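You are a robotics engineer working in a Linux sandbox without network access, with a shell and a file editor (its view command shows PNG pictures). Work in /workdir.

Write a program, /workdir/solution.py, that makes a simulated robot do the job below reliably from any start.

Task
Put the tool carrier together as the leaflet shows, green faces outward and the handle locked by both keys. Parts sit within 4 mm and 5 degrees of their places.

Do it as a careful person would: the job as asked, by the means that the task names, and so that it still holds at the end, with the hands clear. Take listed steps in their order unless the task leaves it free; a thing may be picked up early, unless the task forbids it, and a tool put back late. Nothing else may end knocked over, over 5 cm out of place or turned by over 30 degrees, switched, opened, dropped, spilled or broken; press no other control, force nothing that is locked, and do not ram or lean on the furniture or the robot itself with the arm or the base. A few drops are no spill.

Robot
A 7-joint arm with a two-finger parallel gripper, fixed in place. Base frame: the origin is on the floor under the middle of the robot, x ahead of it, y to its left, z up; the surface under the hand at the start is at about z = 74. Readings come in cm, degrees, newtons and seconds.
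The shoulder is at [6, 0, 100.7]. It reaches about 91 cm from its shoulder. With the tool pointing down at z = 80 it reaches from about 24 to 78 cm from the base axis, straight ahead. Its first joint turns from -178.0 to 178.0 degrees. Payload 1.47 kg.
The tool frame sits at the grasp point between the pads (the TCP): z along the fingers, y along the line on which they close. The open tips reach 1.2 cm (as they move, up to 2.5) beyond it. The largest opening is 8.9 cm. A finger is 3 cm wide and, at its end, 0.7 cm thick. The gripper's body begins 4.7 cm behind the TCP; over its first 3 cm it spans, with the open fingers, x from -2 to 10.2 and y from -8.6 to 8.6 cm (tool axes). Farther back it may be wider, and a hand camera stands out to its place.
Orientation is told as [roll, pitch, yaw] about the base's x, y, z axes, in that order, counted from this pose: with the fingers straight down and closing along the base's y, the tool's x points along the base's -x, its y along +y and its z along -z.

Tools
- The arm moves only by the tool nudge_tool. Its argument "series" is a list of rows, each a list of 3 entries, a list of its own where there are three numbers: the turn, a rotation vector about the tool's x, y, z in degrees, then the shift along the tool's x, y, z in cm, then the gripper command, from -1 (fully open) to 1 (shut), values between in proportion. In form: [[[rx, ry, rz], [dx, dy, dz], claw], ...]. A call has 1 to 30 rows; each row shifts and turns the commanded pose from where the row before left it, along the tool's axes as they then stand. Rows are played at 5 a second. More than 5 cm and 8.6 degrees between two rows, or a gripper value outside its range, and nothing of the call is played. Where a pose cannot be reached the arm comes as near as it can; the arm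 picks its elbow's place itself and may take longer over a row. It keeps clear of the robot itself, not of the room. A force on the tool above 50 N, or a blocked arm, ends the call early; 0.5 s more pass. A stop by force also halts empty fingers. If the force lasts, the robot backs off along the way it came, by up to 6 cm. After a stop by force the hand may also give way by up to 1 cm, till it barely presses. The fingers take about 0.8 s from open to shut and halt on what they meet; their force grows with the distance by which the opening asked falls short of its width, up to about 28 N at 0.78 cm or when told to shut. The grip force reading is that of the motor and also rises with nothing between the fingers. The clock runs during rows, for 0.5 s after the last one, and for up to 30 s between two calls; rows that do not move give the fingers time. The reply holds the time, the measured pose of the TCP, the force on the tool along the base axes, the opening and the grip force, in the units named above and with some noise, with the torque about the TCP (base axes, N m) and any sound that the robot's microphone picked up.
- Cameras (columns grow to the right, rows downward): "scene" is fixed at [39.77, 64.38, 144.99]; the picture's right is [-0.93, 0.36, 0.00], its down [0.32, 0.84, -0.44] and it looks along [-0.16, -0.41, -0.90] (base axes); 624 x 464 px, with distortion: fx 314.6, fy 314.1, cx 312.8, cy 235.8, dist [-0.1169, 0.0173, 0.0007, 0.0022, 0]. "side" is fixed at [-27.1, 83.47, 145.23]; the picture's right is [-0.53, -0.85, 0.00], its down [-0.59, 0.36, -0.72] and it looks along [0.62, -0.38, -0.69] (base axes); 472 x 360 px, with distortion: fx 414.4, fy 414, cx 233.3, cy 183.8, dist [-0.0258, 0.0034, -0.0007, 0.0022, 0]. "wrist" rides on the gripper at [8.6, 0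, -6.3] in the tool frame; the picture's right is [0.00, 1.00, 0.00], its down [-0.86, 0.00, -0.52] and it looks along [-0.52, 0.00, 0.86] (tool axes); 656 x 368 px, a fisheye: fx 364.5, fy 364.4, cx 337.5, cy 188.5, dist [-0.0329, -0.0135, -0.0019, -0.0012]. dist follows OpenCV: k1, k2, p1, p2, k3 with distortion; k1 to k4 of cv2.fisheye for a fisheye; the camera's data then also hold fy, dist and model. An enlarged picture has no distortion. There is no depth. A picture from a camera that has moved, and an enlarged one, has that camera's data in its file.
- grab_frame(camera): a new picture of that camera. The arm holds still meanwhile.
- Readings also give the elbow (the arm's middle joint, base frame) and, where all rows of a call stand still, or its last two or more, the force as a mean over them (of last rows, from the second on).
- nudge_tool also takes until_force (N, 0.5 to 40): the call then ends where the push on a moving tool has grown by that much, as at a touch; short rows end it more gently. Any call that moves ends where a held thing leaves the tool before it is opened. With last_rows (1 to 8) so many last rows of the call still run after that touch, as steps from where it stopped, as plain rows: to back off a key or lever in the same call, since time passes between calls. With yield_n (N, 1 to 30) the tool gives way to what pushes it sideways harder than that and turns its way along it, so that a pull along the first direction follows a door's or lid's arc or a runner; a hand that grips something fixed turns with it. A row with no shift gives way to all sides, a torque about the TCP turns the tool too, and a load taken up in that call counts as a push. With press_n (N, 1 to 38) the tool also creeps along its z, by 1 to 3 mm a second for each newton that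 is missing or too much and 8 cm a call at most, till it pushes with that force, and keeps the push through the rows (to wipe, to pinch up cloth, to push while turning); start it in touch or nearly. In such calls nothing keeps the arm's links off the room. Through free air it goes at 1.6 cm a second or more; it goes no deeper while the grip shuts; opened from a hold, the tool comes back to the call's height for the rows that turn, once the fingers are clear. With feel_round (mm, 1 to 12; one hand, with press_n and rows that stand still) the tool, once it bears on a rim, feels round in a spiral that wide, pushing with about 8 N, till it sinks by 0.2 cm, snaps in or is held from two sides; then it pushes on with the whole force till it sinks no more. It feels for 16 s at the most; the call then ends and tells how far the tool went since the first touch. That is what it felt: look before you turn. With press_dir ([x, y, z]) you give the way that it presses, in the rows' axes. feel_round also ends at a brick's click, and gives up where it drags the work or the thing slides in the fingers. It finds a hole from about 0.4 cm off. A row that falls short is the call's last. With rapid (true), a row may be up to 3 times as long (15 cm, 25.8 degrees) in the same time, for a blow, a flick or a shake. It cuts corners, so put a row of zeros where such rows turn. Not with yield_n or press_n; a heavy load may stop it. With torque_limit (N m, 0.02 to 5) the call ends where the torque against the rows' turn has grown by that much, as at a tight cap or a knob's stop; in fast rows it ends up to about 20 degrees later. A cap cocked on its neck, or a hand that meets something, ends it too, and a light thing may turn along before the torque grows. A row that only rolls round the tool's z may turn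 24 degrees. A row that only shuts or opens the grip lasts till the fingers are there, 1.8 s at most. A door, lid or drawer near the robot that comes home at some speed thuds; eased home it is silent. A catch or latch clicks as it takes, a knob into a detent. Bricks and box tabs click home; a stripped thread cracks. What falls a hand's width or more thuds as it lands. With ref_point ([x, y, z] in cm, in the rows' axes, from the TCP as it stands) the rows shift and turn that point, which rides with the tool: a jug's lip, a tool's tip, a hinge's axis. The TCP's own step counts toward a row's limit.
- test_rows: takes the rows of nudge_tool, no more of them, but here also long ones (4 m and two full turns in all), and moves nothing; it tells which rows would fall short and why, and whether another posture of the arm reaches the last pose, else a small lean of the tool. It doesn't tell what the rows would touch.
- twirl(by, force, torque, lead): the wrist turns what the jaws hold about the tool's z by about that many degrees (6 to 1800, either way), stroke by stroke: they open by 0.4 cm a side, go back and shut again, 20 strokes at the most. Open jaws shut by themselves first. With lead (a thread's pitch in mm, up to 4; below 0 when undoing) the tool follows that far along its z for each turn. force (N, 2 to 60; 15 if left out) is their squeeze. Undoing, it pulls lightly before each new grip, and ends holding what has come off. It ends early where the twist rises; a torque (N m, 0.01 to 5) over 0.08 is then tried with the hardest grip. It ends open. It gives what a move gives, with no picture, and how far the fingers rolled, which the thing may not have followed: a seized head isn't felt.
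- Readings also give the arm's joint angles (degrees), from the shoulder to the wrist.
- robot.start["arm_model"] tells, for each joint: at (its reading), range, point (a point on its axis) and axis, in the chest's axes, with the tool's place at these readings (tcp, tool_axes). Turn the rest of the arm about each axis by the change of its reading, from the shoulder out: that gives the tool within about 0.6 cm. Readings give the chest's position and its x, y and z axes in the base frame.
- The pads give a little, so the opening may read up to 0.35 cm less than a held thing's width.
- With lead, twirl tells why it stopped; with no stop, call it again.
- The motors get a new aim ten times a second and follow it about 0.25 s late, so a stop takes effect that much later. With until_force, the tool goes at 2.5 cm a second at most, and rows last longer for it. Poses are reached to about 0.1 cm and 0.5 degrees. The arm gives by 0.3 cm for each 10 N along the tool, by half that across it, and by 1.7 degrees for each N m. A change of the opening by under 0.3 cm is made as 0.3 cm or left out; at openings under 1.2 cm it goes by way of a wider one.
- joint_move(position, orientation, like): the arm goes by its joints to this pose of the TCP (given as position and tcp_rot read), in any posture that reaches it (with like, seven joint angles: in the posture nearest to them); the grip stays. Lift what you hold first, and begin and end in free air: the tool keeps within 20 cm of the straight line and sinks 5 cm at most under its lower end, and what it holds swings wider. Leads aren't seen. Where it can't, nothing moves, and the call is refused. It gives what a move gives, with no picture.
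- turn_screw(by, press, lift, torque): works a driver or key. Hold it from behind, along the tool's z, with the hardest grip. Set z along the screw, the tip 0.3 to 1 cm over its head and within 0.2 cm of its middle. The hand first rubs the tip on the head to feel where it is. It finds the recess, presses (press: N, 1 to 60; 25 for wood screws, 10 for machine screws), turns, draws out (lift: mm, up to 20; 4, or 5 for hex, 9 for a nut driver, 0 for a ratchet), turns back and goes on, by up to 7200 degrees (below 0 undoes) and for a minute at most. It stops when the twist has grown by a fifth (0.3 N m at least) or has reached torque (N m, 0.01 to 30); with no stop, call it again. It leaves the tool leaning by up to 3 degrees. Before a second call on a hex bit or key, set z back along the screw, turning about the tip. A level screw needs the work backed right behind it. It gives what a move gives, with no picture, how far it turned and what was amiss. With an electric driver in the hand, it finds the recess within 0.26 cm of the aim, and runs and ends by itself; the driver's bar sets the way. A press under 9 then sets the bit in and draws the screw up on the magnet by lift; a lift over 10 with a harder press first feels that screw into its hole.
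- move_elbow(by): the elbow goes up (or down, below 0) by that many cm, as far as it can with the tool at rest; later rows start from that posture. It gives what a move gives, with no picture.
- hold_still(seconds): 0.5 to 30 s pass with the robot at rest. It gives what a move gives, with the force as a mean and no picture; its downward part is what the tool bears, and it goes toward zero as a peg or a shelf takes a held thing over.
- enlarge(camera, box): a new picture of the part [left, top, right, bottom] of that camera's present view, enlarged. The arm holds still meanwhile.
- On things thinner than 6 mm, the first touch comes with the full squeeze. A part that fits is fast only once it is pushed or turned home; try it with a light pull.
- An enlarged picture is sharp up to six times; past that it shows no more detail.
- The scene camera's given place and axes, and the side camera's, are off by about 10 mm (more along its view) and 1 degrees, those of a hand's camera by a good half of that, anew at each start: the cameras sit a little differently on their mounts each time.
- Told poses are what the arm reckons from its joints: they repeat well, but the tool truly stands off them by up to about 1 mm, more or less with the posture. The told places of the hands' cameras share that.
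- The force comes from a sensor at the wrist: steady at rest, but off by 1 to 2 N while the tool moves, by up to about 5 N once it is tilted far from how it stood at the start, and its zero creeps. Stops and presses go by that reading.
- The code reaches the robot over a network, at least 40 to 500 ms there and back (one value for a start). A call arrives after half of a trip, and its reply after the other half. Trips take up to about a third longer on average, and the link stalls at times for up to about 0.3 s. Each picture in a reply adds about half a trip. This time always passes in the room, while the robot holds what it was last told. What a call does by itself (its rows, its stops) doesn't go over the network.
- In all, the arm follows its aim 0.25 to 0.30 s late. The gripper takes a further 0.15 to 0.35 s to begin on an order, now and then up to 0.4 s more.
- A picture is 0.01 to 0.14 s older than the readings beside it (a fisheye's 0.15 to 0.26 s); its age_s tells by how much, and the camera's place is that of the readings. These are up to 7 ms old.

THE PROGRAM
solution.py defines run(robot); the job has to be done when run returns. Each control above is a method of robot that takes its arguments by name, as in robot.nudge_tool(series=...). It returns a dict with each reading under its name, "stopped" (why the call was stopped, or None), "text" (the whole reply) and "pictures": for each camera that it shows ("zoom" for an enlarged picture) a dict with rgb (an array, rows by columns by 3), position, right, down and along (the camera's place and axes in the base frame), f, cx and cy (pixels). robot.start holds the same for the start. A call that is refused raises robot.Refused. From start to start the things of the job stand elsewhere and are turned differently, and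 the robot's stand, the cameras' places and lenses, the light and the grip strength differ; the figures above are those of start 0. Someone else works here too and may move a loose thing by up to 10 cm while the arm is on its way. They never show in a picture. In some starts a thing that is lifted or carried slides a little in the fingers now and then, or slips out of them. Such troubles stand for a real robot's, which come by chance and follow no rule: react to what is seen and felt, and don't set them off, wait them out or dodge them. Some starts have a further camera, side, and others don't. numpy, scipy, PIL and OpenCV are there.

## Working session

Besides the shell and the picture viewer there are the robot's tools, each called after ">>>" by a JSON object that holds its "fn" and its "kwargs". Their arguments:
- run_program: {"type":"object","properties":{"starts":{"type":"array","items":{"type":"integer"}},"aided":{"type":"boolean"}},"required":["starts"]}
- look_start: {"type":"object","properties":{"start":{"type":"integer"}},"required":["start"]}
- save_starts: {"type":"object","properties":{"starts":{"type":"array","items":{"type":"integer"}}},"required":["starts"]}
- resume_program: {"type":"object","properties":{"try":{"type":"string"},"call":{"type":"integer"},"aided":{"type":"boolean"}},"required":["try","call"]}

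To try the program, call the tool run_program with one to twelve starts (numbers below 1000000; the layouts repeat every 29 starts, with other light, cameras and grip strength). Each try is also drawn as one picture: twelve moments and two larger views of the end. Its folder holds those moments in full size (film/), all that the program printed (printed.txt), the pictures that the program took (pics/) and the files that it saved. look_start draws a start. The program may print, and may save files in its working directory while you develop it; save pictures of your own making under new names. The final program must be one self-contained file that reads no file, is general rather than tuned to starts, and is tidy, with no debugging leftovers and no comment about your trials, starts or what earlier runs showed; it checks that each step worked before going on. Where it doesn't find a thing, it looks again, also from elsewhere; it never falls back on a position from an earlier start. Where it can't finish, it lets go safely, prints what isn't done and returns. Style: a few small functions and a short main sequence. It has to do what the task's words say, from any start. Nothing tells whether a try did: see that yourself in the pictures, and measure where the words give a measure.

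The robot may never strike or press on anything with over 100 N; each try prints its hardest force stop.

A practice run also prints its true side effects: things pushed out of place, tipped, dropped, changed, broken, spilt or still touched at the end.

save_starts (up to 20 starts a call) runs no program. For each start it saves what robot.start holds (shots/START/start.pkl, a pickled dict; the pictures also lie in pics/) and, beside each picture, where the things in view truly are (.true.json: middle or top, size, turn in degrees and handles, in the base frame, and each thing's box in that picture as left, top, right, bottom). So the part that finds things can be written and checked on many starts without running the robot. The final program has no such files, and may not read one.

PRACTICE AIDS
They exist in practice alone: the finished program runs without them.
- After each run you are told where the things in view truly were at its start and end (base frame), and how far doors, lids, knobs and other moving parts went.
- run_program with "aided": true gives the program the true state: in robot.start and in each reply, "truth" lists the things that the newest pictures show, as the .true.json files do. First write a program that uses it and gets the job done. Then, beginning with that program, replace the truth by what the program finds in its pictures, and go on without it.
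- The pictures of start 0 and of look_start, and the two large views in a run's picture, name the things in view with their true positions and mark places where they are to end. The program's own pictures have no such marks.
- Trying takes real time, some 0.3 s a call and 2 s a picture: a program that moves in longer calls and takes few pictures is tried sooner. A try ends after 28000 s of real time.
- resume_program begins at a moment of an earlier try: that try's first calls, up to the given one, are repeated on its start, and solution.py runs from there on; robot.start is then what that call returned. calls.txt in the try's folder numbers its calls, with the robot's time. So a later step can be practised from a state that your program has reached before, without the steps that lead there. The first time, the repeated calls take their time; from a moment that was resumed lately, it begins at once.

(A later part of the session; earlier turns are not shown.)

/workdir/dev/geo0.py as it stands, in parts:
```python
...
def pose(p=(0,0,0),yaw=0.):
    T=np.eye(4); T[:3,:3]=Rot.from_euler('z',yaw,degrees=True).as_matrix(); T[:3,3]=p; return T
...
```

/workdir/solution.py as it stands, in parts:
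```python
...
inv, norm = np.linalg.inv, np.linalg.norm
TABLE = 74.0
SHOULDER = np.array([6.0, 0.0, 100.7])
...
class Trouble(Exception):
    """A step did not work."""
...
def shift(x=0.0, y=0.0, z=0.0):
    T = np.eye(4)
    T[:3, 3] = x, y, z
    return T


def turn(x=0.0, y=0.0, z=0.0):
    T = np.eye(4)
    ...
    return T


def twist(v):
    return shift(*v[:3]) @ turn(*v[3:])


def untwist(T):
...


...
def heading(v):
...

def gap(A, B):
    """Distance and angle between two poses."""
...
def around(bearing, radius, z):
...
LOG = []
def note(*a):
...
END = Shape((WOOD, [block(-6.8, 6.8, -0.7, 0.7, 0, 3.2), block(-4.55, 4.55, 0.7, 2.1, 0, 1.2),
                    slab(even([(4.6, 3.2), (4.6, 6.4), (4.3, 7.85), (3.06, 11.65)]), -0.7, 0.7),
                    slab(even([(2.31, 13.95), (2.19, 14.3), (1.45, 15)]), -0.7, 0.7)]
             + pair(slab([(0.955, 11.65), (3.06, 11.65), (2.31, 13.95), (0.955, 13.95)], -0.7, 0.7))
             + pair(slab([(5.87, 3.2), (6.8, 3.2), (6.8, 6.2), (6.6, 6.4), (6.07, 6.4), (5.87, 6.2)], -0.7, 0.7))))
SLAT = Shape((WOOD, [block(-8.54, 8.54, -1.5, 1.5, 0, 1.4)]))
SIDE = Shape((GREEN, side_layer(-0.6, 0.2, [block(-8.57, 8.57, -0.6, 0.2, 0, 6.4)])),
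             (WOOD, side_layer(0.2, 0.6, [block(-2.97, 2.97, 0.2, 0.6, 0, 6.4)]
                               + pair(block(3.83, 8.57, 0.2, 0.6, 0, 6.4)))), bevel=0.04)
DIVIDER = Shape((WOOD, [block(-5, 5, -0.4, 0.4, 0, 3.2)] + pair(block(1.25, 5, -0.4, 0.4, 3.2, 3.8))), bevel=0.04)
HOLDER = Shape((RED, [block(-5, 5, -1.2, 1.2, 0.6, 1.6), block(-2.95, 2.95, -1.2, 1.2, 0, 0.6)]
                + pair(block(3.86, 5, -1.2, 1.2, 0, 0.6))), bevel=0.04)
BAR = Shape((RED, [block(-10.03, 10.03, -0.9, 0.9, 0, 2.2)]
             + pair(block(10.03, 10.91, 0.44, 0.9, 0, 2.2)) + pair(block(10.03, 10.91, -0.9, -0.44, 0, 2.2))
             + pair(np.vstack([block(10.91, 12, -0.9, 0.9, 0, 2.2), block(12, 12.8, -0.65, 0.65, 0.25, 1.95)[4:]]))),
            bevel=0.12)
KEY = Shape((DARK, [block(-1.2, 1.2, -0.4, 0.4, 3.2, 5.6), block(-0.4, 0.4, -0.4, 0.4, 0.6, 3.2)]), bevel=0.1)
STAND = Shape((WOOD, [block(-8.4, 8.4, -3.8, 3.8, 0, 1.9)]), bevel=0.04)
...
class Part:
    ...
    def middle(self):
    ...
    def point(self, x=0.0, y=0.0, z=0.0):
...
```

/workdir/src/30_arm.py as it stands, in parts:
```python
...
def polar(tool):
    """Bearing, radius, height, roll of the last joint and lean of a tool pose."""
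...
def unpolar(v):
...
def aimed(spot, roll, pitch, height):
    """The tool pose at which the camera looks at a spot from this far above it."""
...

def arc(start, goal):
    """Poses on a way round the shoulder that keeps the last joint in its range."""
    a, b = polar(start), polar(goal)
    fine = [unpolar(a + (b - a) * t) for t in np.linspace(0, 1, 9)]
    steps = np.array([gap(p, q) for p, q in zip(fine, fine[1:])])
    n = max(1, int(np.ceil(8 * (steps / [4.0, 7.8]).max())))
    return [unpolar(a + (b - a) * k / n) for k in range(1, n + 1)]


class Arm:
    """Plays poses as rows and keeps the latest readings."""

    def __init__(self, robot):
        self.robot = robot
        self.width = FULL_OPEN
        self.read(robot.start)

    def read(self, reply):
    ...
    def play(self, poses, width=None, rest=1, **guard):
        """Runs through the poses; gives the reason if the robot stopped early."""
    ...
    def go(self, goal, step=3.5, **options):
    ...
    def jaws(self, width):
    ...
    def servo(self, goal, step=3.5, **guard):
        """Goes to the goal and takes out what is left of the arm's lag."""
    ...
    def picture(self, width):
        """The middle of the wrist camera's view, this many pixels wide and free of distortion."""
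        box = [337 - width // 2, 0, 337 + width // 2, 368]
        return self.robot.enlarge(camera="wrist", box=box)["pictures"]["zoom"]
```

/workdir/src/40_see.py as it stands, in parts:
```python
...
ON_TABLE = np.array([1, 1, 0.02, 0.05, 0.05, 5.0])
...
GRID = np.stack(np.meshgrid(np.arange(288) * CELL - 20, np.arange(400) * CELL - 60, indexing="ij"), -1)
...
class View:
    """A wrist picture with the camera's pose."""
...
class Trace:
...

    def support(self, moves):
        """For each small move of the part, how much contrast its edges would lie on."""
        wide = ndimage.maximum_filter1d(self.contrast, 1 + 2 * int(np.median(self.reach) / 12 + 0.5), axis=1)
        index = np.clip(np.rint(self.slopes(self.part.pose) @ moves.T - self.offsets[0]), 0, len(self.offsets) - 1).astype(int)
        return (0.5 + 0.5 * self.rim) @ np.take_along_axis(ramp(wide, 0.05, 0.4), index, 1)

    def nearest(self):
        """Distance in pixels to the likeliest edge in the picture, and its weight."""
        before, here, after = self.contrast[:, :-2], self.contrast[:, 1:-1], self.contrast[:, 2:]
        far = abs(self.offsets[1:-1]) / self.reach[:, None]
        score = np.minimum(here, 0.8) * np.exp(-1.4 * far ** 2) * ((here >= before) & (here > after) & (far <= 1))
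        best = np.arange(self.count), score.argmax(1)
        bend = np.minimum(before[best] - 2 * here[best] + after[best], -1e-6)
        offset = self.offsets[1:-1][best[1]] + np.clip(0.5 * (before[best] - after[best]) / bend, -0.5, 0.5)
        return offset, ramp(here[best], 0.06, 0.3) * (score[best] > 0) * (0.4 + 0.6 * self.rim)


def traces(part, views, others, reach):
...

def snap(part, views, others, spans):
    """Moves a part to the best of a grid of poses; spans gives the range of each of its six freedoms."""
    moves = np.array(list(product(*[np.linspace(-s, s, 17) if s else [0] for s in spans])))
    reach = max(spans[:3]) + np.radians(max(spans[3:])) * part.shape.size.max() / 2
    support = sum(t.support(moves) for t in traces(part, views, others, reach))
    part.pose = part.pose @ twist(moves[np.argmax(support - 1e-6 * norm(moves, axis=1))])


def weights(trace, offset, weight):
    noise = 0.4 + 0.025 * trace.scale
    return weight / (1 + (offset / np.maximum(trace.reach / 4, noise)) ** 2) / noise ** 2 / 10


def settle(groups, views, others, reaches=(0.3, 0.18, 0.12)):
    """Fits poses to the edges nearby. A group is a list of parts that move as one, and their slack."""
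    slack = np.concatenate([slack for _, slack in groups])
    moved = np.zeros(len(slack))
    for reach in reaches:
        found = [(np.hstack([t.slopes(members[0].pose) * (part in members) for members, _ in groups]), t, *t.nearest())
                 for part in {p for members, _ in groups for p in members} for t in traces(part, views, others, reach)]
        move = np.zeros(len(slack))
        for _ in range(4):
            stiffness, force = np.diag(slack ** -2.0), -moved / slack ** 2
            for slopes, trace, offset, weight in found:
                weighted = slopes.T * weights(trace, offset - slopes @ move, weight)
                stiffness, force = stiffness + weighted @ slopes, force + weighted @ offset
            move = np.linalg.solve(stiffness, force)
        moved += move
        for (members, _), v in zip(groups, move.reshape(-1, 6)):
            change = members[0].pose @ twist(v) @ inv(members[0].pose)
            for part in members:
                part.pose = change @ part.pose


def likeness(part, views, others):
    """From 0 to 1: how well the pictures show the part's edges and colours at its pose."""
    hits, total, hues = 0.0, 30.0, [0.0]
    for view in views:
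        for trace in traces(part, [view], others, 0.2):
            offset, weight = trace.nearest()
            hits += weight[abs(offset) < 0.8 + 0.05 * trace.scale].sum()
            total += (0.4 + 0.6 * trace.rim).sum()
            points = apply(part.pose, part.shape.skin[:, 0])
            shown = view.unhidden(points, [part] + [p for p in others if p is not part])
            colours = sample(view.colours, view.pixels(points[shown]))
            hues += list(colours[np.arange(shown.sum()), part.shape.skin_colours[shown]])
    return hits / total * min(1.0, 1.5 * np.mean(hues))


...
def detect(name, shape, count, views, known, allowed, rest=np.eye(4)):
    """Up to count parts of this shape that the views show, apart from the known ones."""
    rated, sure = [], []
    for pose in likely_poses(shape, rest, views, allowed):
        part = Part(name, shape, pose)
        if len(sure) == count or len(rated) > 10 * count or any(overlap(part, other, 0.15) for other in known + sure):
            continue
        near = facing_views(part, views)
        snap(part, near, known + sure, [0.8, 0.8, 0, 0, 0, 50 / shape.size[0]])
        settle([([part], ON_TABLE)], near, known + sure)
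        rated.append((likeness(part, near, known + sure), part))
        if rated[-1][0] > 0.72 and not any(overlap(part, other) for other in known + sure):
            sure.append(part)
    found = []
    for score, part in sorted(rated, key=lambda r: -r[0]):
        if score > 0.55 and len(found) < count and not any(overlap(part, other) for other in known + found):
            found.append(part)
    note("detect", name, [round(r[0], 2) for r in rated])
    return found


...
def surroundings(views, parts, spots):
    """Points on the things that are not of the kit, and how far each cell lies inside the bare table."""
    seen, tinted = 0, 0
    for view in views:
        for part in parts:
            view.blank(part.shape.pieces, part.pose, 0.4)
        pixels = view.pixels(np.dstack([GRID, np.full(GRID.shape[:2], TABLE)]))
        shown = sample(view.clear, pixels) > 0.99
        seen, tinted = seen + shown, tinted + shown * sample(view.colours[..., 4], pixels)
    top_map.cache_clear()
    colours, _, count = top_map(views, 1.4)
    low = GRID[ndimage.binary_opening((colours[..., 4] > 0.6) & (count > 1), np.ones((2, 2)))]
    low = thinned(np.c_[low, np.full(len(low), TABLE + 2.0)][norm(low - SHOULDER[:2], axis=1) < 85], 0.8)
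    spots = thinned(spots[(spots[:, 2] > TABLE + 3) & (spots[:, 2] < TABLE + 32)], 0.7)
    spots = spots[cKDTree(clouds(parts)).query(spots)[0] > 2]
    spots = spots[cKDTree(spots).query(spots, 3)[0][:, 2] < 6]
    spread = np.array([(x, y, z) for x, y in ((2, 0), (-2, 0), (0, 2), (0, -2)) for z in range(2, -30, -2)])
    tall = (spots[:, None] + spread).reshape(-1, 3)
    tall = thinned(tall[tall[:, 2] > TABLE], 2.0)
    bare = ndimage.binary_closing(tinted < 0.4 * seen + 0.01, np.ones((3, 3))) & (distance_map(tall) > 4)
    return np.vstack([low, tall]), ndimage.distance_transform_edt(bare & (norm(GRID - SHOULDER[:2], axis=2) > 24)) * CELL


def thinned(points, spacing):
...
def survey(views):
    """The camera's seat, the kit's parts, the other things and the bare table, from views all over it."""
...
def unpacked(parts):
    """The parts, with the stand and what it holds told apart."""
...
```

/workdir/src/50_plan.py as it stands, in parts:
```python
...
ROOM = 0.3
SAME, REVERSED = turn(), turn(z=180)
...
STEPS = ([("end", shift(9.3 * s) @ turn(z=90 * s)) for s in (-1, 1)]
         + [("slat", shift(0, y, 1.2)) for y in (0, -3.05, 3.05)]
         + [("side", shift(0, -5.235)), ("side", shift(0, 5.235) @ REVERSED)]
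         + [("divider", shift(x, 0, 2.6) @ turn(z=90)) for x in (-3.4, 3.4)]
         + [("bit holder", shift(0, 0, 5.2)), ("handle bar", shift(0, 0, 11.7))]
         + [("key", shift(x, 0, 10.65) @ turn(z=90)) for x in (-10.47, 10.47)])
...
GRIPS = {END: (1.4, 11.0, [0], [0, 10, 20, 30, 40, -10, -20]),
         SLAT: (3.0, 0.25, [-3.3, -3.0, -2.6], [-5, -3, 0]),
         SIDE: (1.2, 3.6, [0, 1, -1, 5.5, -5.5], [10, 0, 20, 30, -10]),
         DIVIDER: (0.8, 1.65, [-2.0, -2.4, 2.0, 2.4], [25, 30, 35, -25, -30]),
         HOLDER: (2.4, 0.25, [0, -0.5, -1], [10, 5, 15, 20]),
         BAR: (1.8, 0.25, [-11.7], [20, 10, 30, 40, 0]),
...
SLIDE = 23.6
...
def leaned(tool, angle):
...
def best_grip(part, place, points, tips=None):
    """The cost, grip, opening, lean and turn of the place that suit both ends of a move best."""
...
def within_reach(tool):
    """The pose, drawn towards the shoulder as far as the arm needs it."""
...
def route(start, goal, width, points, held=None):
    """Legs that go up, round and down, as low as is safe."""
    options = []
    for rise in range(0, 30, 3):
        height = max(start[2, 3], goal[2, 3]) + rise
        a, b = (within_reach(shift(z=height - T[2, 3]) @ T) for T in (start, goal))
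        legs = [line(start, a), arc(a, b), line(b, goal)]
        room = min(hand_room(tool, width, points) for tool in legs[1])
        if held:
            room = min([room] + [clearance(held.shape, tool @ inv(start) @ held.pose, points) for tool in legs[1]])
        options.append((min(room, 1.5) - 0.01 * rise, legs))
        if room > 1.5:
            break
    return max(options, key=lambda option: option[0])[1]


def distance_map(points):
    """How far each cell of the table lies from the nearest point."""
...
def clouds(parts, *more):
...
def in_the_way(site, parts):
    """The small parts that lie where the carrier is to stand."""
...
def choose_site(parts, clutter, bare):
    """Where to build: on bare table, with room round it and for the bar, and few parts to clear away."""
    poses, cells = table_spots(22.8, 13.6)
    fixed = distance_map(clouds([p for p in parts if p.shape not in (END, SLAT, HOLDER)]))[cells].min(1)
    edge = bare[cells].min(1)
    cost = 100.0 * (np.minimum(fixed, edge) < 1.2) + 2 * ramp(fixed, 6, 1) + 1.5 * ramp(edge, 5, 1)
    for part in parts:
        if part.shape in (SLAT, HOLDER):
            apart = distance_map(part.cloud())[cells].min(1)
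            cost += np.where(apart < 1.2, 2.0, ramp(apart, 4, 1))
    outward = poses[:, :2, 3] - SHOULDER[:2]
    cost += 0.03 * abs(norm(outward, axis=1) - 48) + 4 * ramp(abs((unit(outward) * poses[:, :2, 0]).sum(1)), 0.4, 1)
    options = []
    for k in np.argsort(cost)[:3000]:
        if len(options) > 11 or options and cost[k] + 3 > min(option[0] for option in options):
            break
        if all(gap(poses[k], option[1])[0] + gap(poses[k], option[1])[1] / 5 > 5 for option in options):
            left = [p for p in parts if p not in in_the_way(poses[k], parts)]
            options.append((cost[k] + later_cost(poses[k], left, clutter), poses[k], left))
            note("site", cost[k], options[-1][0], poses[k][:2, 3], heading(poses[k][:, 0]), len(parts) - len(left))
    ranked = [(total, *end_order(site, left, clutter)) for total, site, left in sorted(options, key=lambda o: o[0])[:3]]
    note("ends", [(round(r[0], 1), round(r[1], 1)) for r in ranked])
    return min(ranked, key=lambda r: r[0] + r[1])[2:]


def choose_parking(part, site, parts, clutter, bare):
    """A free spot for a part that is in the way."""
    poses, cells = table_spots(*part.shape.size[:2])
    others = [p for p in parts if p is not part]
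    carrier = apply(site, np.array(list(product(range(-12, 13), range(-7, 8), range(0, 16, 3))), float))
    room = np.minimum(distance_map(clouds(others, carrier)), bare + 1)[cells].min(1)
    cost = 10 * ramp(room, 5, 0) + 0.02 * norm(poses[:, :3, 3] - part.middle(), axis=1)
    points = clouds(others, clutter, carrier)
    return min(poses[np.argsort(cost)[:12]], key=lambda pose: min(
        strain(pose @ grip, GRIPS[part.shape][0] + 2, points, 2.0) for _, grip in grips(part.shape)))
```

View /workdir/tmp/m.png

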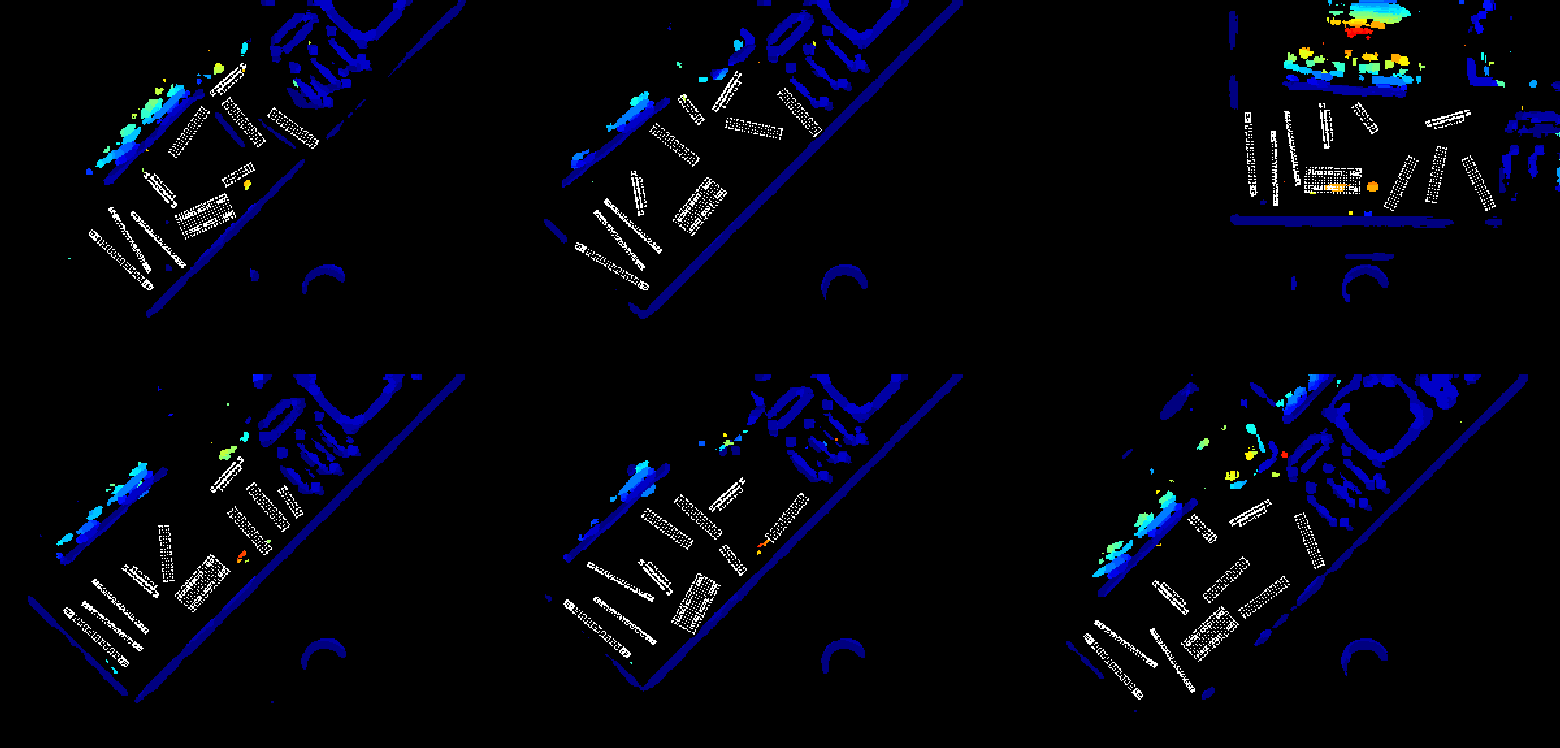

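```bash
cd /workdir/src && python3 - <<'EOF'
s=open('40_see.py').read()
a=s.index('    def support('); b=s.index('    def nearest')
s=s[:a]+s[a:b].replace('def support(self, moves)','def support(self, frame, moves)').replace('self.slopes(self.part.pose)','self.slopes(frame)')+s[b:]
a=s.index('def snap('); b=s.index('def weights')
s=s[:a]+'''def displace(parts, frame, move):
    for part in parts:
        part.pose = frame @ twist(move) @ inv(frame) @ part.pose


def snap(parts, frame, spans, views, others):
    """Moves parts together to the best of a grid of poses; spans gives the range of each freedom of the frame."""
    moves = np.array(list(product(*[np.linspace(-s, s, 17) if s else [0] for s in spans])))
    reach = max(spans[:3]) + np.radians(max(spans[3:])) * parts[0].shape.size.max() / 2
    support = sum(t.support(frame, moves) for part in parts for t in traces(part, views, others, reach))
    displace(parts, frame, moves[np.argmax(support - 1e-6 * norm(moves, axis=1))])


'''+s[b:]
a=s.index('def settle('); b=s.index('def likeness')
s=s[:a]+'''def settle(groups, views, others, reaches=(0.3, 0.18, 0.12)):
    """Fits poses to the edges nearby. A group holds parts that move as one, a frame, and the slack in that frame."""
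    slack = np.concatenate([group[2] for group in groups])
    moved = np.zeros(len(slack))
    for reach in reaches:
        found = [(np.hstack([t.slopes(frame) * (part in parts) for parts, frame, _ in groups]), t, *t.nearest())
                 for part in {p for group in groups for p in group[0]} for t in traces(part, views, others, reach)]
        move = np.zeros(len(slack))
        for _ in range(4):
            stiffness, force = np.diag(slack ** -2.0), -moved / slack ** 2
            for slopes, trace, offset, weight in found:
                weighted = slopes.T * weights(trace, offset - slopes @ move, weight)
                stiffness, force = stiffness + weighted @ slopes, force + weighted @ offset
            move = np.linalg.solve(stiffness, force)
        moved += move
        for (parts, frame, _), v in zip(groups, move.reshape(-1, 6)):
            displace(parts, frame, v)


'''+s[b:]
s=s.replace('snap(part, near, known + sure, [0.8, 0.8, 0, 0, 0, 50 / shape.size[0]])','snap([part], pose @ inv(rest), [0.8, 0.8, 0, 0, 0, 50 / shape.size[0]], near, known + sure)')
s=s.replace('settle([([part], ON_TABLE)], near','settle([([part], pose @ inv(rest), ON_TABLE)], near')
s=s.replace('''    bare = ndimage.binary_closing(tinted < 0.4 * seen + 0.01, np.ones((3, 3))) & (distance_map(tall) > 4)
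''','''    bare = (tinted < 0.4 * seen) & (distance_map(tall) > 4) | (distance_map(clouds(parts)) < 1.5)
    bare = ndimage.binary_closing(bare, np.ones((3, 3)))
''').replace('''    low = GRID[ndimage.binary_opening((colours[..., 4] > 0.6) & (count > 1), np.ones((2, 2)))]
    low = thinned(np.c_[low, np.full(len(low), TABLE + 2.0)][norm(low - SHOULDER[:2], axis=1) < 85], 0.8)
''','''    low = ndimage.binary_opening((colours[..., 4] > 0.6) & (count > 1), np.ones((2, 2)))
    low = GRID[low & ~ndimage.binary_erosion(low, iterations=2) & (norm(GRID - SHOULDER[:2], axis=2) < 85)]
    low = thinned(np.c_[low, np.full(len(low), TABLE + 2.0)], 0.8)
''')
open('40_see.py','w').write(s)
s=open('30_arm.py').read()
a=s.index('def arc('); b=s.index('class Arm')
s=s[:a]+'''def sweep(start, goal):
    """Poses on a straight way that turns the tool so that the last joint stays in its range."""
    a, b = polar(start), polar(goal)

    def between(t):
        offset = start[:3, 3] * (1 - t) + goal[:3, 3] * t - SHOULDER
        return unpolar([heading(offset), max(norm(offset[:2]), min(a[1], b[1], 42)), *(a + (b - a) * t)[2:]])

    steps = np.array([gap(between(k / 8), between((k + 1) / 8)) for k in range(8)])
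    n = max(1, int(np.ceil(8 * (steps / [4.0, 7.5]).max())))
    return [between(k / n) for k in range(1, n + 1)]


'''+s[b:]
open('30_arm.py','w').write(s)
s=open('50_plan.py').read()
s=s.replace('arc(a, b)','sweep(a, b)').replace('bare + 1)[cells]','bare - 1)[cells]').replace('+ 0.02 * norm(poses[:, :3, 3] - part.middle()','+ 0.04 * norm(poses[:, :3, 3] - part.middle()')
s=s.replace('len(options) > 11 or options and cost[k] + 3 >','len(options) > 7 or options and cost[k] + 5 >')
open('50_plan.py','w').write(s)
EOF
cat > 60_work.py <<'EOF'
# ---------------------------------------------------------------- handling

TOUR = ([(bearing, 69, 0, 31) for bearing in range(100, -60, -22)] + [(b, 46, -90, 14) for b in (-35, 0, 35, 70)]
        + [(b, 50, 90, 14) for b in (75, 45, 15, -15)])
IN_HAND = np.array([0.5, 0.05, 0.5, 0.15, 3.0, 0.15])
IN_SLOT = np.array([0.1, 0.1, 0.03, 1.0, 0.3, 0.5])
AS_ONE = np.array([0.3, 0.3, 0.05, 0.05, 0.05, 0.6])


class Bench:
    """The arm, and what is known of the things on the table."""

    def __init__(self, robot):
        self.arm = Arm(robot)
        self.mount = np.eye(4)
        self.parts, self.built = [], []
        self.clutter, self.bare, self.site = np.zeros((0, 3)), None, None
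        self.held, self.in_hand = None, None

    def points(self, without=None):
        return clouds([p for p in self.parts if p not in (self.held, without)], self.clutter)

    def moved(self, stopped):
        """Lets the held part follow the hand; a stop is a trouble."""
        if self.held:
            self.held.pose = self.arm.pose @ self.in_hand
        if stopped:
            raise Trouble(stopped)

    def travel(self, goal, width=None):
        legs = route(self.arm.pose, goal, self.arm.opening, self.points(), self.held)
        poses = [pose for leg in legs for pose in leg + [leg[-1]] * 2]
        self.moved(self.arm.play(poses, width, rest=0))

    def view(self, width=380):
        self.last = View(self.arm.picture(width), self.arm.opening, self.mount)
        return self.last

    def view_of(self, spot, roll, pitch, height):
        self.travel(within_reach(aimed(spot, roll, pitch, height)))
        return self.view(460)


def look_round(bench):
    """Tours the table with the wrist camera and finds the kit."""
    bench.moved(bench.arm.go(shift(z=113 - bench.arm.pose[2, 3]) @ bench.arm.pose))
    views = [bench.view_of(around(bearing, radius, TABLE)[:3, 3], roll, pitch, 47) for bearing, radius, roll, pitch in TOUR]
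    bench.mount, parts, bench.clutter, bench.bare = survey(tuple(views))
    bench.parts = unpacked(parts)
    note("mount", untwist(bench.mount), len(bench.parts))


def sight(bench, part):
    """Measures a part from where the hand is; tells whether it is there."""
    views, before = [bench.view()], part.pose
    if part.shape in (DIVIDER, KEY) and part not in bench.built:
        stand = [p for p in bench.parts if p.shape in (STAND, DIVIDER, KEY) and p not in bench.built]
        settle([(stand, part.pose, AS_ONE), ([part], part.pose, IN_SLOT)], views, bench.parts)
    else:
        settle([([part], part.pose, ON_TABLE)], views, bench.parts)
    score = likeness(part, views, bench.parts)
    note("  sight", part.name, score, untwist(inv(before) @ part.pose))
    snapshot(bench, "sight")
    return score > 0.5


def pick(bench, part, place, tips=None):
    """Takes a part so that it can go to this place; gives the turn of the place that suits the grip."""
    arm, thickness = bench.arm, GRIPS[part.shape][0]
    cost, grip, width, lean, flip = best_grip(part, place, bench.points(part), tips)
    note("pick", part.name, cost, grip[:3, 3], np.degrees(np.arcsin(grip[2, 0])), width, lean, polar(part.pose @ grip))
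    depth = part.shape.corners[:, 2].max() - (tips or GRIPS[part.shape][1])
    bench.travel(within_reach(shift(z=depth + 5) @ leaned(part.pose @ grip, lean)), width)
    if not sight(bench, part):
        raise Trouble(f"the {part.name} is not where it was")
    tool = leaned(part.pose @ grip, lean)
    bench.moved(arm.servo(shift(z=depth + 0.5) @ tool))
    bench.moved(arm.go(tool, 0.5, until_force=6))
    bench.moved(arm.servo(tool))
    arm.jaws(0)
    note("  grip", arm.opening, arm.force, untwist(inv(tool) @ arm.pose))
    if abs(arm.opening - thickness + 0.1) > 0.35:
        arm.jaws(width)
        raise Trouble(f"the {part.name} is not in the fingers")
    bench.held, bench.in_hand = part, inv(grip)
    bench.moved(arm.go(within_reach(shift(z=2.5) @ arm.pose), 0.7))
    return flip


def measure(bench):
    """Measures how the held part sits in the fingers, and where the carrier stands as seen from here."""
    part, views = bench.held, [bench.view()]
    fingers = bench.arm.pose @ shift(z=1.5)
    before, carrier = bench.in_hand, [p for p in bench.built if p is not part]
    first = likeness(part, views, bench.parts)
    if first < 0.6:
        snap([part], fingers, [1.0, 0, 1.0, 0, 8, 0], views, bench.parts)
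    ref = carrier[0].pose if carrier else np.eye(4)
    settle([([part], fingers, IN_HAND)] + [(carrier, bench.site, AS_ONE)] * bool(carrier), views, bench.parts)
    bench.in_hand = inv(bench.arm.pose) @ part.pose
    note("  measure", first, likeness(part, views, bench.parts), untwist(shift(z=-1.5) @ bench.in_hand @ inv(before) @ shift(z=1.5)),
         "carrier", untwist(inv(bench.site) @ carrier[0].pose @ inv(ref) @ bench.site) if carrier else "")
    snapshot(bench, "measure")


def bring(bench, pose, step=3.5, **guard):
    """Moves the held part to a pose."""
    bench.moved(bench.arm.servo(pose @ inv(bench.in_hand), step, **guard))


def lower(bench, pose, step=0.3, force=5):
    """Moves the held part until it gets there or meets something; gives how far it fell short."""
    stopped = bench.arm.go(pose @ inv(bench.in_hand), step, until_force=force)
    bench.moved(None)
    note("  lower", untwist(inv(pose) @ bench.held.pose), bench.arm.force, stopped or "")
    return gap(pose, bench.held.pose)[0]


def let_go(bench, rise):
    arm, part = bench.arm, bench.held
    arm.jaws(GRIPS[part.shape][0] + 0.6)
    bench.held = None
    bench.moved(arm.go(shift(z=2) @ arm.pose, 0.7, rest=0))
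    bench.moved(arm.go(within_reach(shift(z=rise) @ arm.pose), 1.5))


def set_down(bench, place):
    """Stands the held part on the table."""
    bench.travel(shift(z=2.5) @ place @ inv(bench.in_hand))
    measure(bench)
    bring(bench, shift(z=0.4) @ place)
    if lower(bench, shift(z=-0.08) @ place, 0.15) > 0.35:
        raise Trouble(f"the {bench.held.name} did not come down on the table")
    bench.held.pose = place
    let_go(bench, 3)


def inspect(bench):
    """Measures each part of the carrier from two sides."""
    spot = bench.site[:3, 3] + [0, 0, 5]
    views = [bench.view_of(spot, roll, pitch, 31) for roll, pitch in ((-35, 15), (35, 40))]
    before = [p.pose for p in bench.built]
    settle([([p], p.pose, ON_TABLE if p.shape is END else IN_SLOT * 2) for p in bench.built], views, bench.parts)
    frame = carrier_frame(bench)
    for p, b, (_, place) in zip(bench.built, before, STEPS):
        off = untwist(inv(place) @ inv(frame) @ p.pose)
        if abs(off[5]) > 90:
            off = untwist(inv(place) @ inv(frame) @ p.pose @ REVERSED)
        note("  inspect", p.name, likeness(p, views, bench.parts), "moved", untwist(inv(b) @ p.pose), "off", off)
    snapshot(bench, "inspect")


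# ---------------------------------------------------------------- the steps

def spanning(a, b, height):
    """The level frame midway between two points whose x axis runs from the first to the second."""
    return shift(*(a + b)[:2] / 2, height) @ turn(z=heading(b - a))


def carrier_frame(bench):
    if len(bench.built) < 2:
        return bench.built[0].pose @ inv(STEPS[0][1]) if bench.built else bench.site
    first, second = bench.built[:2]
    return spanning(first.point(), second.point(), first.pose[2, 3])


def seat(bench, step):
    """Where a step's part belongs, going by the parts that are to hold it."""
    (name, place), built = STEPS[step], bench.built
    x, y, z = place[:3, 3]
    height = carrier_frame(bench)[2, 3] + z if built else TABLE
    if name == "side":
        return spanning(built[0].point(-y, 0, 3.2), built[1].point(y, 0, 3.2), height) @ (SAME if y < 0 else REVERSED)
    if name == "divider":
        return spanning(built[5].point(x, 0, 6.4), built[6].point(-x, 0, 6.4), height)
    if name == "bit holder":
        return spanning(built[7].point(z=3.5), built[8].point(z=3.5), height)
    if name == "handle bar":
        return spanning(built[0].point(z=12.8), built[1].point(z=12.8), height)
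    if name == "key":
        bar = built[10]
        sign = np.sign(bar.pose[:3, 0] @ carrier_frame(bench)[:3, 0])
        return shift(*bar.point(sign * x, 0, 2.2)[:2], height) @ turn(z=heading(bar.pose[:, 0]) + 90)
    return carrier_frame(bench) @ place


def loose(bench, name):
    parts = [p for p in bench.parts if p.name == name and p not in bench.built]
    if not parts:
        raise Trouble(f"no {name} was found")
    return parts


def easiest(bench, step, tips=None):
    return min(loose(bench, STEPS[step][0]), key=lambda p: best_grip(p, seat(bench, step), bench.points(p), tips)[0])


def clear_site(bench):
    bench.first, bench.site = choose_site(bench.parts, bench.clutter, bench.bare)
    for part in in_the_way(bench.site, bench.parts):
        place = choose_parking(part, bench.site, bench.parts, bench.clutter, bench.bare)
        set_down(bench, place @ pick(bench, part, place))


def stand_end(bench, step):
    part = bench.first if step == 0 else loose(bench, "end")[0]
    place = seat(bench, step) @ shift(y=-ROOM * step)
    pick(bench, part, place)
    set_down(bench, place)
    bench.built.append(part)


def true_end(bench):
    """Shifts the second end until it stands square with the first and at the right distance."""
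    first, second = bench.built[:2]
    for _ in range(3):
        place = first.pose @ inv(STEPS[0][1]) @ STEPS[1][1]
        off = untwist(inv(place) @ second.pose)
        note("true_end", off)
        if abs(off[0]) < 0.12 and abs(off[1]) + 0.09 * abs(off[5]) < 0.12:
            return
        arm = bench.arm
        _, grip, width, _, _ = best_grip(second, place, bench.points(second))
        bench.travel(shift(z=5) @ second.pose @ grip, width)
        bench.moved(arm.servo(shift(z=1) @ second.pose @ grip, 1.5))
        bench.moved(arm.servo(second.pose @ grip, 0.5))
        arm.jaws(0)
        bench.held, bench.in_hand = second, inv(grip)
        bring(bench, shift(z=0.04) @ place, 0.1)
        second.pose = place
        let_go(bench, 3)
        inspect(bench)
    raise Trouble("the ends do not stand square")


# Per part: the heights above its seat at which it is measured on the way down, the last just clear of what guides it.
STAGES = {"slat": (15.5, 2.2), "side": (9.5, 6.8), "divider": (6.0, 4.15), "bit holder": (3.0, 1.0), "key": (6.5, 3.6)}


def drop_in(bench, step):
    """Lowers a slat, side, divider, bit holder or key into its seat."""
    name = STEPS[step][0]
    beside = name == "slat" and step > 2
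    tips, above = (0.75, 0.8) if beside else (None, 0.0)
    part = easiest(bench, step, tips)
    flip = pick(bench, part, shift(z=above) @ seat(bench, step), tips)
    high, low = STAGES[name]
    bench.travel(shift(z=high) @ seat(bench, step) @ flip @ inv(bench.in_hand))
    measure(bench)
    bring(bench, shift(z=high) @ seat(bench, step) @ flip)
    bring(bench, shift(z=low + 0.3) @ seat(bench, step) @ flip, 0.8)
    measure(bench)
    place = seat(bench, step) @ flip
    bring(bench, shift(z=low) @ place, 0.2)
    short = lower(bench, shift(z=above or -0.06) @ place, 0.15)
    if short > 0.3:
        measure(bench)
        raise Trouble(f"the {name} did not go in")
    part.pose = place
    let_go(bench, 12 if name != "key" else 2)
    bench.built.append(part)


def thread_bar(bench, step):
    part = easiest(bench, step)
    flip = pick(bench, part, seat(bench, step))
    back = np.sign(inv(bench.in_hand)[0, 3])

    def drawn(distance):
        return seat(bench, step) @ flip @ shift(back * distance)

    bench.travel(drawn(SLIDE + 1) @ inv(bench.in_hand))
    measure(bench)
    bring(bench, drawn(23.1))
    for distance in (21.0, 4.6):
        if lower(bench, drawn(distance), 0.2 if distance > 20 else 0.5, 4) > 0.5:
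            raise Trouble("the handle bar did not go in")
    measure(bench)
    bring(bench, drawn(4.5))
    if lower(bench, drawn(0), 0.2, 4) > 0.3:
        raise Trouble("the handle bar did not go through")
    part.pose = drawn(0)
    let_go(bench, 4)
    bench.built.append(part)


def do_step(bench, step):
    name = STEPS[step][0]
    if name == "end":
        stand_end(bench, step)
    elif name == "handle bar":
        thread_bar(bench, step)
    else:
        if step == 5:
            true_end(bench)
        drop_in(bench, step)
    inspect(bench)


EOF
cat > hooks_dev.py <<'EOF'
import pickle, time, traceback, os
SHAPES = dict(END=END, SLAT=SLAT, SIDE=SIDE, DIVIDER=DIVIDER, HOLDER=HOLDER, BAR=BAR, KEY=KEY, STAND=STAND)
class Counted:
    def __init__(s, robot): s.r, s.calls, s.pics, s.start, s.log = robot, 0, 0, robot.start, []
    def __getattr__(s, k):
        def f(**a):
            rep = getattr(s.r, k)(**a); s.calls += 1
            s.log.append((k, a, {x: y for x, y in rep.items() if x != 'pictures'}))
            if rep.get('stopped'): note('   STOP', s.calls, rep['text'][:300])
            elif 'sound' in rep['text'] or 'hear' in rep['text']: note('   SOUND', s.calls, rep['text'][-200:])
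            return rep
        return f
def dump(bench):
    ix = lambda p: None if p is None else bench.parts.index(p)
    return dict(mount=bench.mount, parts=[(p.name, [k for k, v in SHAPES.items() if v is p.shape][0], p.pose) for p in bench.parts],
                built=[ix(p) for p in bench.built], site=bench.site, held=ix(bench.held), in_hand=bench.in_hand,
                first=ix(getattr(bench, 'first', None)), width=bench.arm.width, calls=bench.arm.robot.calls)
def load(bench, d):
    bench.parts = [Part(n, SHAPES[k], T) for n, k, T in d['parts']]
    bench.built = [bench.parts[k] for k in d['built']]
    for k in ('held', 'first'): setattr(bench, k, None if d[k] is None else bench.parts[d[k]])
    for k in ('mount', 'site', 'in_hand', 'clutter', 'bare'): setattr(bench, k, d.get(k))
    bench.arm.width = d['width']; bench.arm.robot.calls = d['calls']
N = [0]
def snapshot(bench, what):
    v = bench.last; N[0] += 1
    LOG[-1] += ' #%d' % N[0]
    pickle.dump(dict(dump(bench), jpg=cv2.imencode('.png', v.rgb)[1], f=v.focus, c=v.centre, told=v.told, opening=v.opening), open('snap%03d.pkl' % N[0], 'wb'))
def save(bench, k):
    pickle.dump(dict(dump(bench), clutter=bench.clutter, bare=bench.bare), open('state%s.pkl' % k, 'wb'))
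    note('== state', k, 'call', bench.arm.robot.calls, 'cpu', round(time.process_time()))
def run(robot):
    bench = Bench(Counted(robot))
    try:
        if RESUME:
            load(bench, pickle.load(open('/workdir/runs/%s/state%d.pkl' % RESUME, 'rb')))
        else:
            look_round(bench); clear_site(bench); save(bench, 0)
        for step in range(len(bench.built), UNTIL):
            do_step(bench, step); save(bench, step + 1)
    except Exception:
        note(traceback.format_exc()[-700:]); print(LOG[-1][-150:])
    open('log.txt', 'w').write('\n'.join(LOG) + '\n')
    pickle.dump(bench.arm.robot.log, open('calls.pkl', 'wb'))
EOF
cat > build.sh <<'EOF'
#!/bin/bash
# build.sh [resume-tuple] [until]
cd /workdir/src; (cat [0-9]*.py; echo "RESUME = ${1:-None}"; echo "UNTIL = ${2:-13}"; cat hooks_dev.py) > /workdir/solution.py; python3 -m py_compile /workdir/solution.py
EOF
./build.sh
```

```text
(no output)
```

>>> {"fn": "run_program", "kwargs": {"starts": [0], "aided": true}}

```text
start 0: the program ran to its end; ended at 459 s after 213 calls; force stops 0; side effects: tt slat1 is still touched; picture: runs/011_start0/film.png
truly, at the start (base frame, cm): carrier end middle [33.3, 57.9, 81.5], turned -47.0 degrees; carrier end middle [57.6, 35.9, 81.5], turned -138.0 degrees; floor slat middle [47.7, 54.7, 74.7], turned 54.0 degrees; floor slat middle [51.4, 45.2, 74.7], turned 48.0 degrees; floor slat middle [51.0, 17.9, 74.7], turned -40.0 degrees; carrier side middle [31.4, 69.1, 77.2], turned 61.0 degrees; carrier divider middle [21.4, 45.0, 76.4], turned 61.0 degrees; handle key middle [29.1, 40.8, 77.3], turned 61.0 degrees; carrier side middle [19.4, 67.8, 77.2], turned -127.0 degrees; carrier divider middle [23.8, 49.2, 76.4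], turned 61.0 degrees; handle key middle [31.5, 45.0, 77.3], turned 61.0 degrees; bit holder middle [38.1, 34.5, 74.8], turned -141.0 degrees; handle bar middle [16.9, 76.4, 75.1], turned 50.0 degrees; slotted stand middle [24.7, 46.0, 74.9], turned -29.0 degrees
truly, at the end (base frame, cm): carrier end middle [64.5, 21.5, 81.5], turned 138.0 degrees; carrier end middle [51.3, 33.8, 81.5], turned -38.0 degrees; floor slat middle [59.6, 30.3, 75.9], turned -43.0 degrees; floor slat middle [55.9, 25.3, 77.3], turned 137.0 degrees; floor slat middle [58.1, 27.4, 75.9], turned 138.0 degrees; carrier side middle [31.4, 69.1, 77.2], turned 61.0 degrees; carrier divider middle [21.4, 45.0, 76.4], turned 61.0 degrees; handle key middle [29.1, 40.8, 77.3], turned 61.0 degrees; carrier side middle [19.4, 67.8, 77.2], turned -127.0 degrees; carrier divider middle [23.8, 49.2, 76.4], turned 61.0 degrees; handle key middle [31.5, 45.0, 77.3], turned 61.0 degrees; bit holder middle [38.1, 34.5, 74.8], turned -141.0 degrees; handle bar middle [16.9, 76.4, 75.1], turned 50.0 degrees; walnut rail middle [68.0, 12.1, 74.9], turned 44.0 degrees; walnut rail middle [73.7, 6.5, 74.9], turned 46.0 degrees; walnut rail middle [85.0, 17.8, 74.9], turned -44.0 degrees
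~~^^^^^^^^^^^^^
  File "solution.py", line 1186, in drop_in
    raise Trouble(f"the {name} did not go in")
<run_path>.Trouble: the slat did not go in
```

```bash
cd /workdir; cut -c1-200 runs/011_start0/log.txt | head -120
```

```text
detect side [(0.94), (0.07), (0.87)]
detect end [(0.89), (0.92)]
detect stand [(0.86)]
detect slat [(0.88), (0.85), (0.76)]
detect handle bar [(0.85)]
detect bit holder [(0.77)]
mount [-0.02  0.57  0.29 -0.33 -0.43 -0.08] 14
site 1.15 8.00 [58.19 27.51] 137.80 0
site 1.83 8.54 [61.35 27.93] 126.77 0
site 2.40 8.79 [53.23 24.05] 126.98 1
site 2.89 21.05 [58.35 30.33] 120.08 0
ends [((8.0), (0.0)), ((8.5), (0.0)), ((8.8), (0.0))]
== state 0 call 34 cpu 30
pick end 0.00 [ 0.    0.   13.53] 0.00 3.40 0 [ 65.39  64.37  87.54 -22.09  -0.     0.  ]
  sight end 0.79 [0.05 0.04 0.   0.   0.   0.11] #1
   servo 4 [-0.07 -0.03  0.11 -0.2  -0.   -0.38] 
   servo 4 [ 0.05 -0.06  0.01 -0.2   0.5   0.22] 
  grip 1.41 [-0.3  0.2  0.1] [ 0.05 -0.06  0.   -0.1   0.5   0.22]
  measure 0.32 0.70 [-0.02 -0.02  0.37  0.04 -1.9  -0.  ] carrier  #2
   servo 4 [-0.05 -0.01 -0.02 -0.06  0.2  -0.  ] 
  lower [ 0.02 -0.08 -0.03 -0.24 -0.5   0.01] [-0.3  0.1 -0.9] 
  inspect end 0.84 moved [-0.12 -0.07 -0.    0.   -0.   -0.28] off [ 0.  0.  0.  0. -0. -0.] #3
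== state 1 call 65 cpu 31
pick end 0.00 [ 0.    0.   13.53] 0.00 3.40 0 [ 34.93  63.64  87.53 -83.08   0.    -0.01]
  sight end 0.69 [-0.   -0.02  0.    0.    0.    0.03] #4
   servo 4 [ 0.01  0.02  0.05 -0.01 -0.2   0.09] 
   servo 4 [-0.02 -0.03  0.06 -0.01 -0.2   0.09] 
  grip 1.41 [-0.6 -0.5 -0.3] [-0.02 -0.02  0.04 -0.01 -0.2   0.09]
  measure 0.52 0.71 [ 0.25  0.03  0.12 -0.06 -0.79  0.01] carrier [ 0.  0.  0.  0.  0. -0.] #5
   servo 4 [ 0.02  0.03 -0.03  0.23  0.2   0.03] 
  lower [-0.1  -0.    0.05  0.17  0.2  -0.03] [0.2 0.6 1.7] 
  inspect end 0.82 moved [-0.01 -0.    0.    0.01 -0.   -0.  ] off [ 0.   -0.13  0.    0.01 -0.01  0.11]
  inspect end 0.90 moved [-0.02  0.05  0.   -0.01  0.   -0.15] off [ 0.   -0.13 -0.   -0.01  0.01 -0.04] #6
== state 2 call 95 cpu 31
pick slat 0.31 [-2.6   0.    2.74] 0.00 5.00 0 [ 19.12  49.83  76.75 121.3    0.     0.  ]
  sight slat 0.62 [-0.05  0.06  0.   -0.    0.   -0.  ] #7
   servo 4 [-0.02 -0.   -0.03  0.1  -0.2   0.02] 
   servo 4 [ 0.01  0.    0.02  0.1  -0.2   0.02] 
  grip 3.00 [-0.4 -0.5 -0.6] [ 0.   -0.01  0.03  0.1  -0.1  -0.08]
  measure 0.23 0.41 [-0.   -0.05  0.03  0.    0.35 -0.04] carrier [ 0.02  0.01  0.01  0.   -0.    0.02] #8
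   servo 4 [ 0.07 -0.01  0.    0.2   0.05 -0.21] 
   servo 4 [-0.01 -0.05 -0.04 -0.2   0.15 -0.21] 
  measure 0.44 0.43 [-0.   -0.02 -0.01  0.    0.08 -0.03] carrier [-0. -0. -0.  0.  0. -0.] #9
   servo 4 [ 0.   -0.01 -0.07  0.2  -0.07  0.27] 
  lower [-0.03  0.06  0.02  0.   -0.23  0.23] [-0.4 -0.6  3.1] 
  inspect end 0.83 moved [ 0.01  0.02  0.    0.   -0.    0.05] off [-0.   -0.13  0.    0.02 -0.01  0.16]
  inspect end 0.91 moved [-0.01 -0.02 -0.   -0.01  0.   -0.04] off [ 0.   -0.13 -0.   -0.02  0.01 -0.08]
  inspect slat 0.76 moved [ 0.11  0.07  0.   -0.41 -0.    0.09] off [-0.12 -0.06  0.    0.41  0.    0.09] #10
== state 3 call 137 cpu 33
pick slat 0.66 [-3.08  0.    3.36] -5.00 5.00 0 [52.62 65.79 77.37  1.8  -0.16  5.  ]
  sight slat 0.61 [-0.06 -0.03 -0.    0.   -0.    0.09] #11
   servo 4 [ 0.02  0.07  0.    0.11 -0.2   0.11] 
   servo 4 [ 0.    0.01  0.03  0.11 -0.2   0.11] 
  grip 3.00 [ 0.2 -0.4  0.4] [-0.    0.03  0.02 -0.02 -0.2  -0.19]
  measure 0.39 0.52 [-0.06 -0.05  0.01  0.    0.44 -0.04] carrier [ 0.    0.01 -0.   -0.   -0.    0.07] #12
   servo 4 [ 0.06 -0.02  0.01  0.01  0.14  0.06] 
   servo 4 [ 0.01  0.07 -0.04  0.01  0.04  0.06] 
  measure 0.50 0.32 [ 0.84 -0.03 -0.36  0.   -2.94 -0.04] carrier [ 0.    0.    0.    0.   -0.   -0.05] #13
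   servo 4 [-0.01  0.06 -0.02  0.11  0.11 -0.03] 
  lower [ 0.04  0.17  0.11  0.11 -0.21  0.03] [-0.7 -1.1  2.6] 
  inspect end 0.84 moved [ 0.01 -0.03 -0.    0.   -0.   -0.01] off [ 0.   -0.33  0.    0.02 -0.01  0.27]
  inspect end 0.67 moved [-0.05 -0.37 -0.    0.    0.01  1.86] off [ 0.   -0.33 -0.   -0.02  0.02  1.9 ]
  inspect slat 0.74 moved [-0.01 -0.07  0.01  0.02  0.1   0.44] off [-0.29  0.04  0.01  0.39 -0.1   0.65]
  inspect slat 0.68 moved [-0.05  0.18 -0.02 -0.83  0.04  0.1 ] off [-0.12 -0.15 -0.02  0.83 -0.04  0.21] #14
== state 4 call 178 cpu 34
pick slat 1.29 [-2.47  0.    3.32] -3.00 3.90 0 [44.84 61.71 77.33  2.79 -0.15  3.  ]
  sight slat 0.62 [-0.04 -0.06 -0.    0.   -0.   -0.04] #15
   servo 4 [-0.03 -0.02 -0.01 -0.3   0.6  -0.01] 
   servo 4 [-0.06 -0.03  0.01 -0.    0.   -0.01] 
  grip 3.00 [ 0.  -0.6 -0.3] [-0.05 -0.02  0.02  0.02  0.    0.48]
  measure 0.44 0.46 [ 0.    0.04 -0.01 -0.   -0.16 -0.01] carrier [-0.06  0.01 -0.    0.   -0.    0.04] #16
   servo 4 [ 0.05 -0.07 -0.04 -0.52 -0.06 -0.24] 
   servo 4 [ 0.05 -0.02  0.07 -0.31  0.34 -0.13] 
  measure 0.52 0.54 [-0.05  0.   -0.01 -0.    0.04 -0.01] carrier [-0.03  0.04 -0.01  0.   -0.   -0.03] #17
   servo 4 [ 0.01 -0.02 -0.    0.18  0.08 -0.28] 
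   STOP 212 time: 458.1
position: [57.71, 23.66, 79.91]
tcp_rot: [-0.1, -2.8, -42.9]
ft_force: [0.3, -0.6, 0.9]
torque: [0.12, 0.08, 0.01]
opening: 3.0
grasp_force: 27.9
joint angles: [44.9, 32.3, -21.9, 104.9, 12.7, 44.5, -119.9]
elbow: [21.41, 12.6, 122.91]
joints allow a turn about the tool's z of: [320.0, -
  lower [-0.   -0.04  0.62  0.09 -0.08 -0.23] [ 0.3 -0.6  0.9] stopped in row 10: the force on the tool changed by as much as was asked; the commanded pose now lies on the row's line, as far along as 
  measure 0.52 0.53 [-0.02  0.01  0.03 -0.    0.15  0.  ] carrier [-0.   -0.02 -0.01  0.   -0.   -0.01] #18
Traceback (most recent call last):
  File "solution.py", line 1269, in run
    do_step(bench, step); save(bench, step + 1)
    ~~~~~~~^^^^^^^^^^^^^
  File "solution.py", line 1224, in do_step
    drop_in(bench, step)
    ~~~~~~~^^^^^^^^^^^^^
  File "solution.py", line 1186, in drop_in
    raise Trouble(f"the {name} did not go in")
<run_path>.Trouble: the slat did not go in
```

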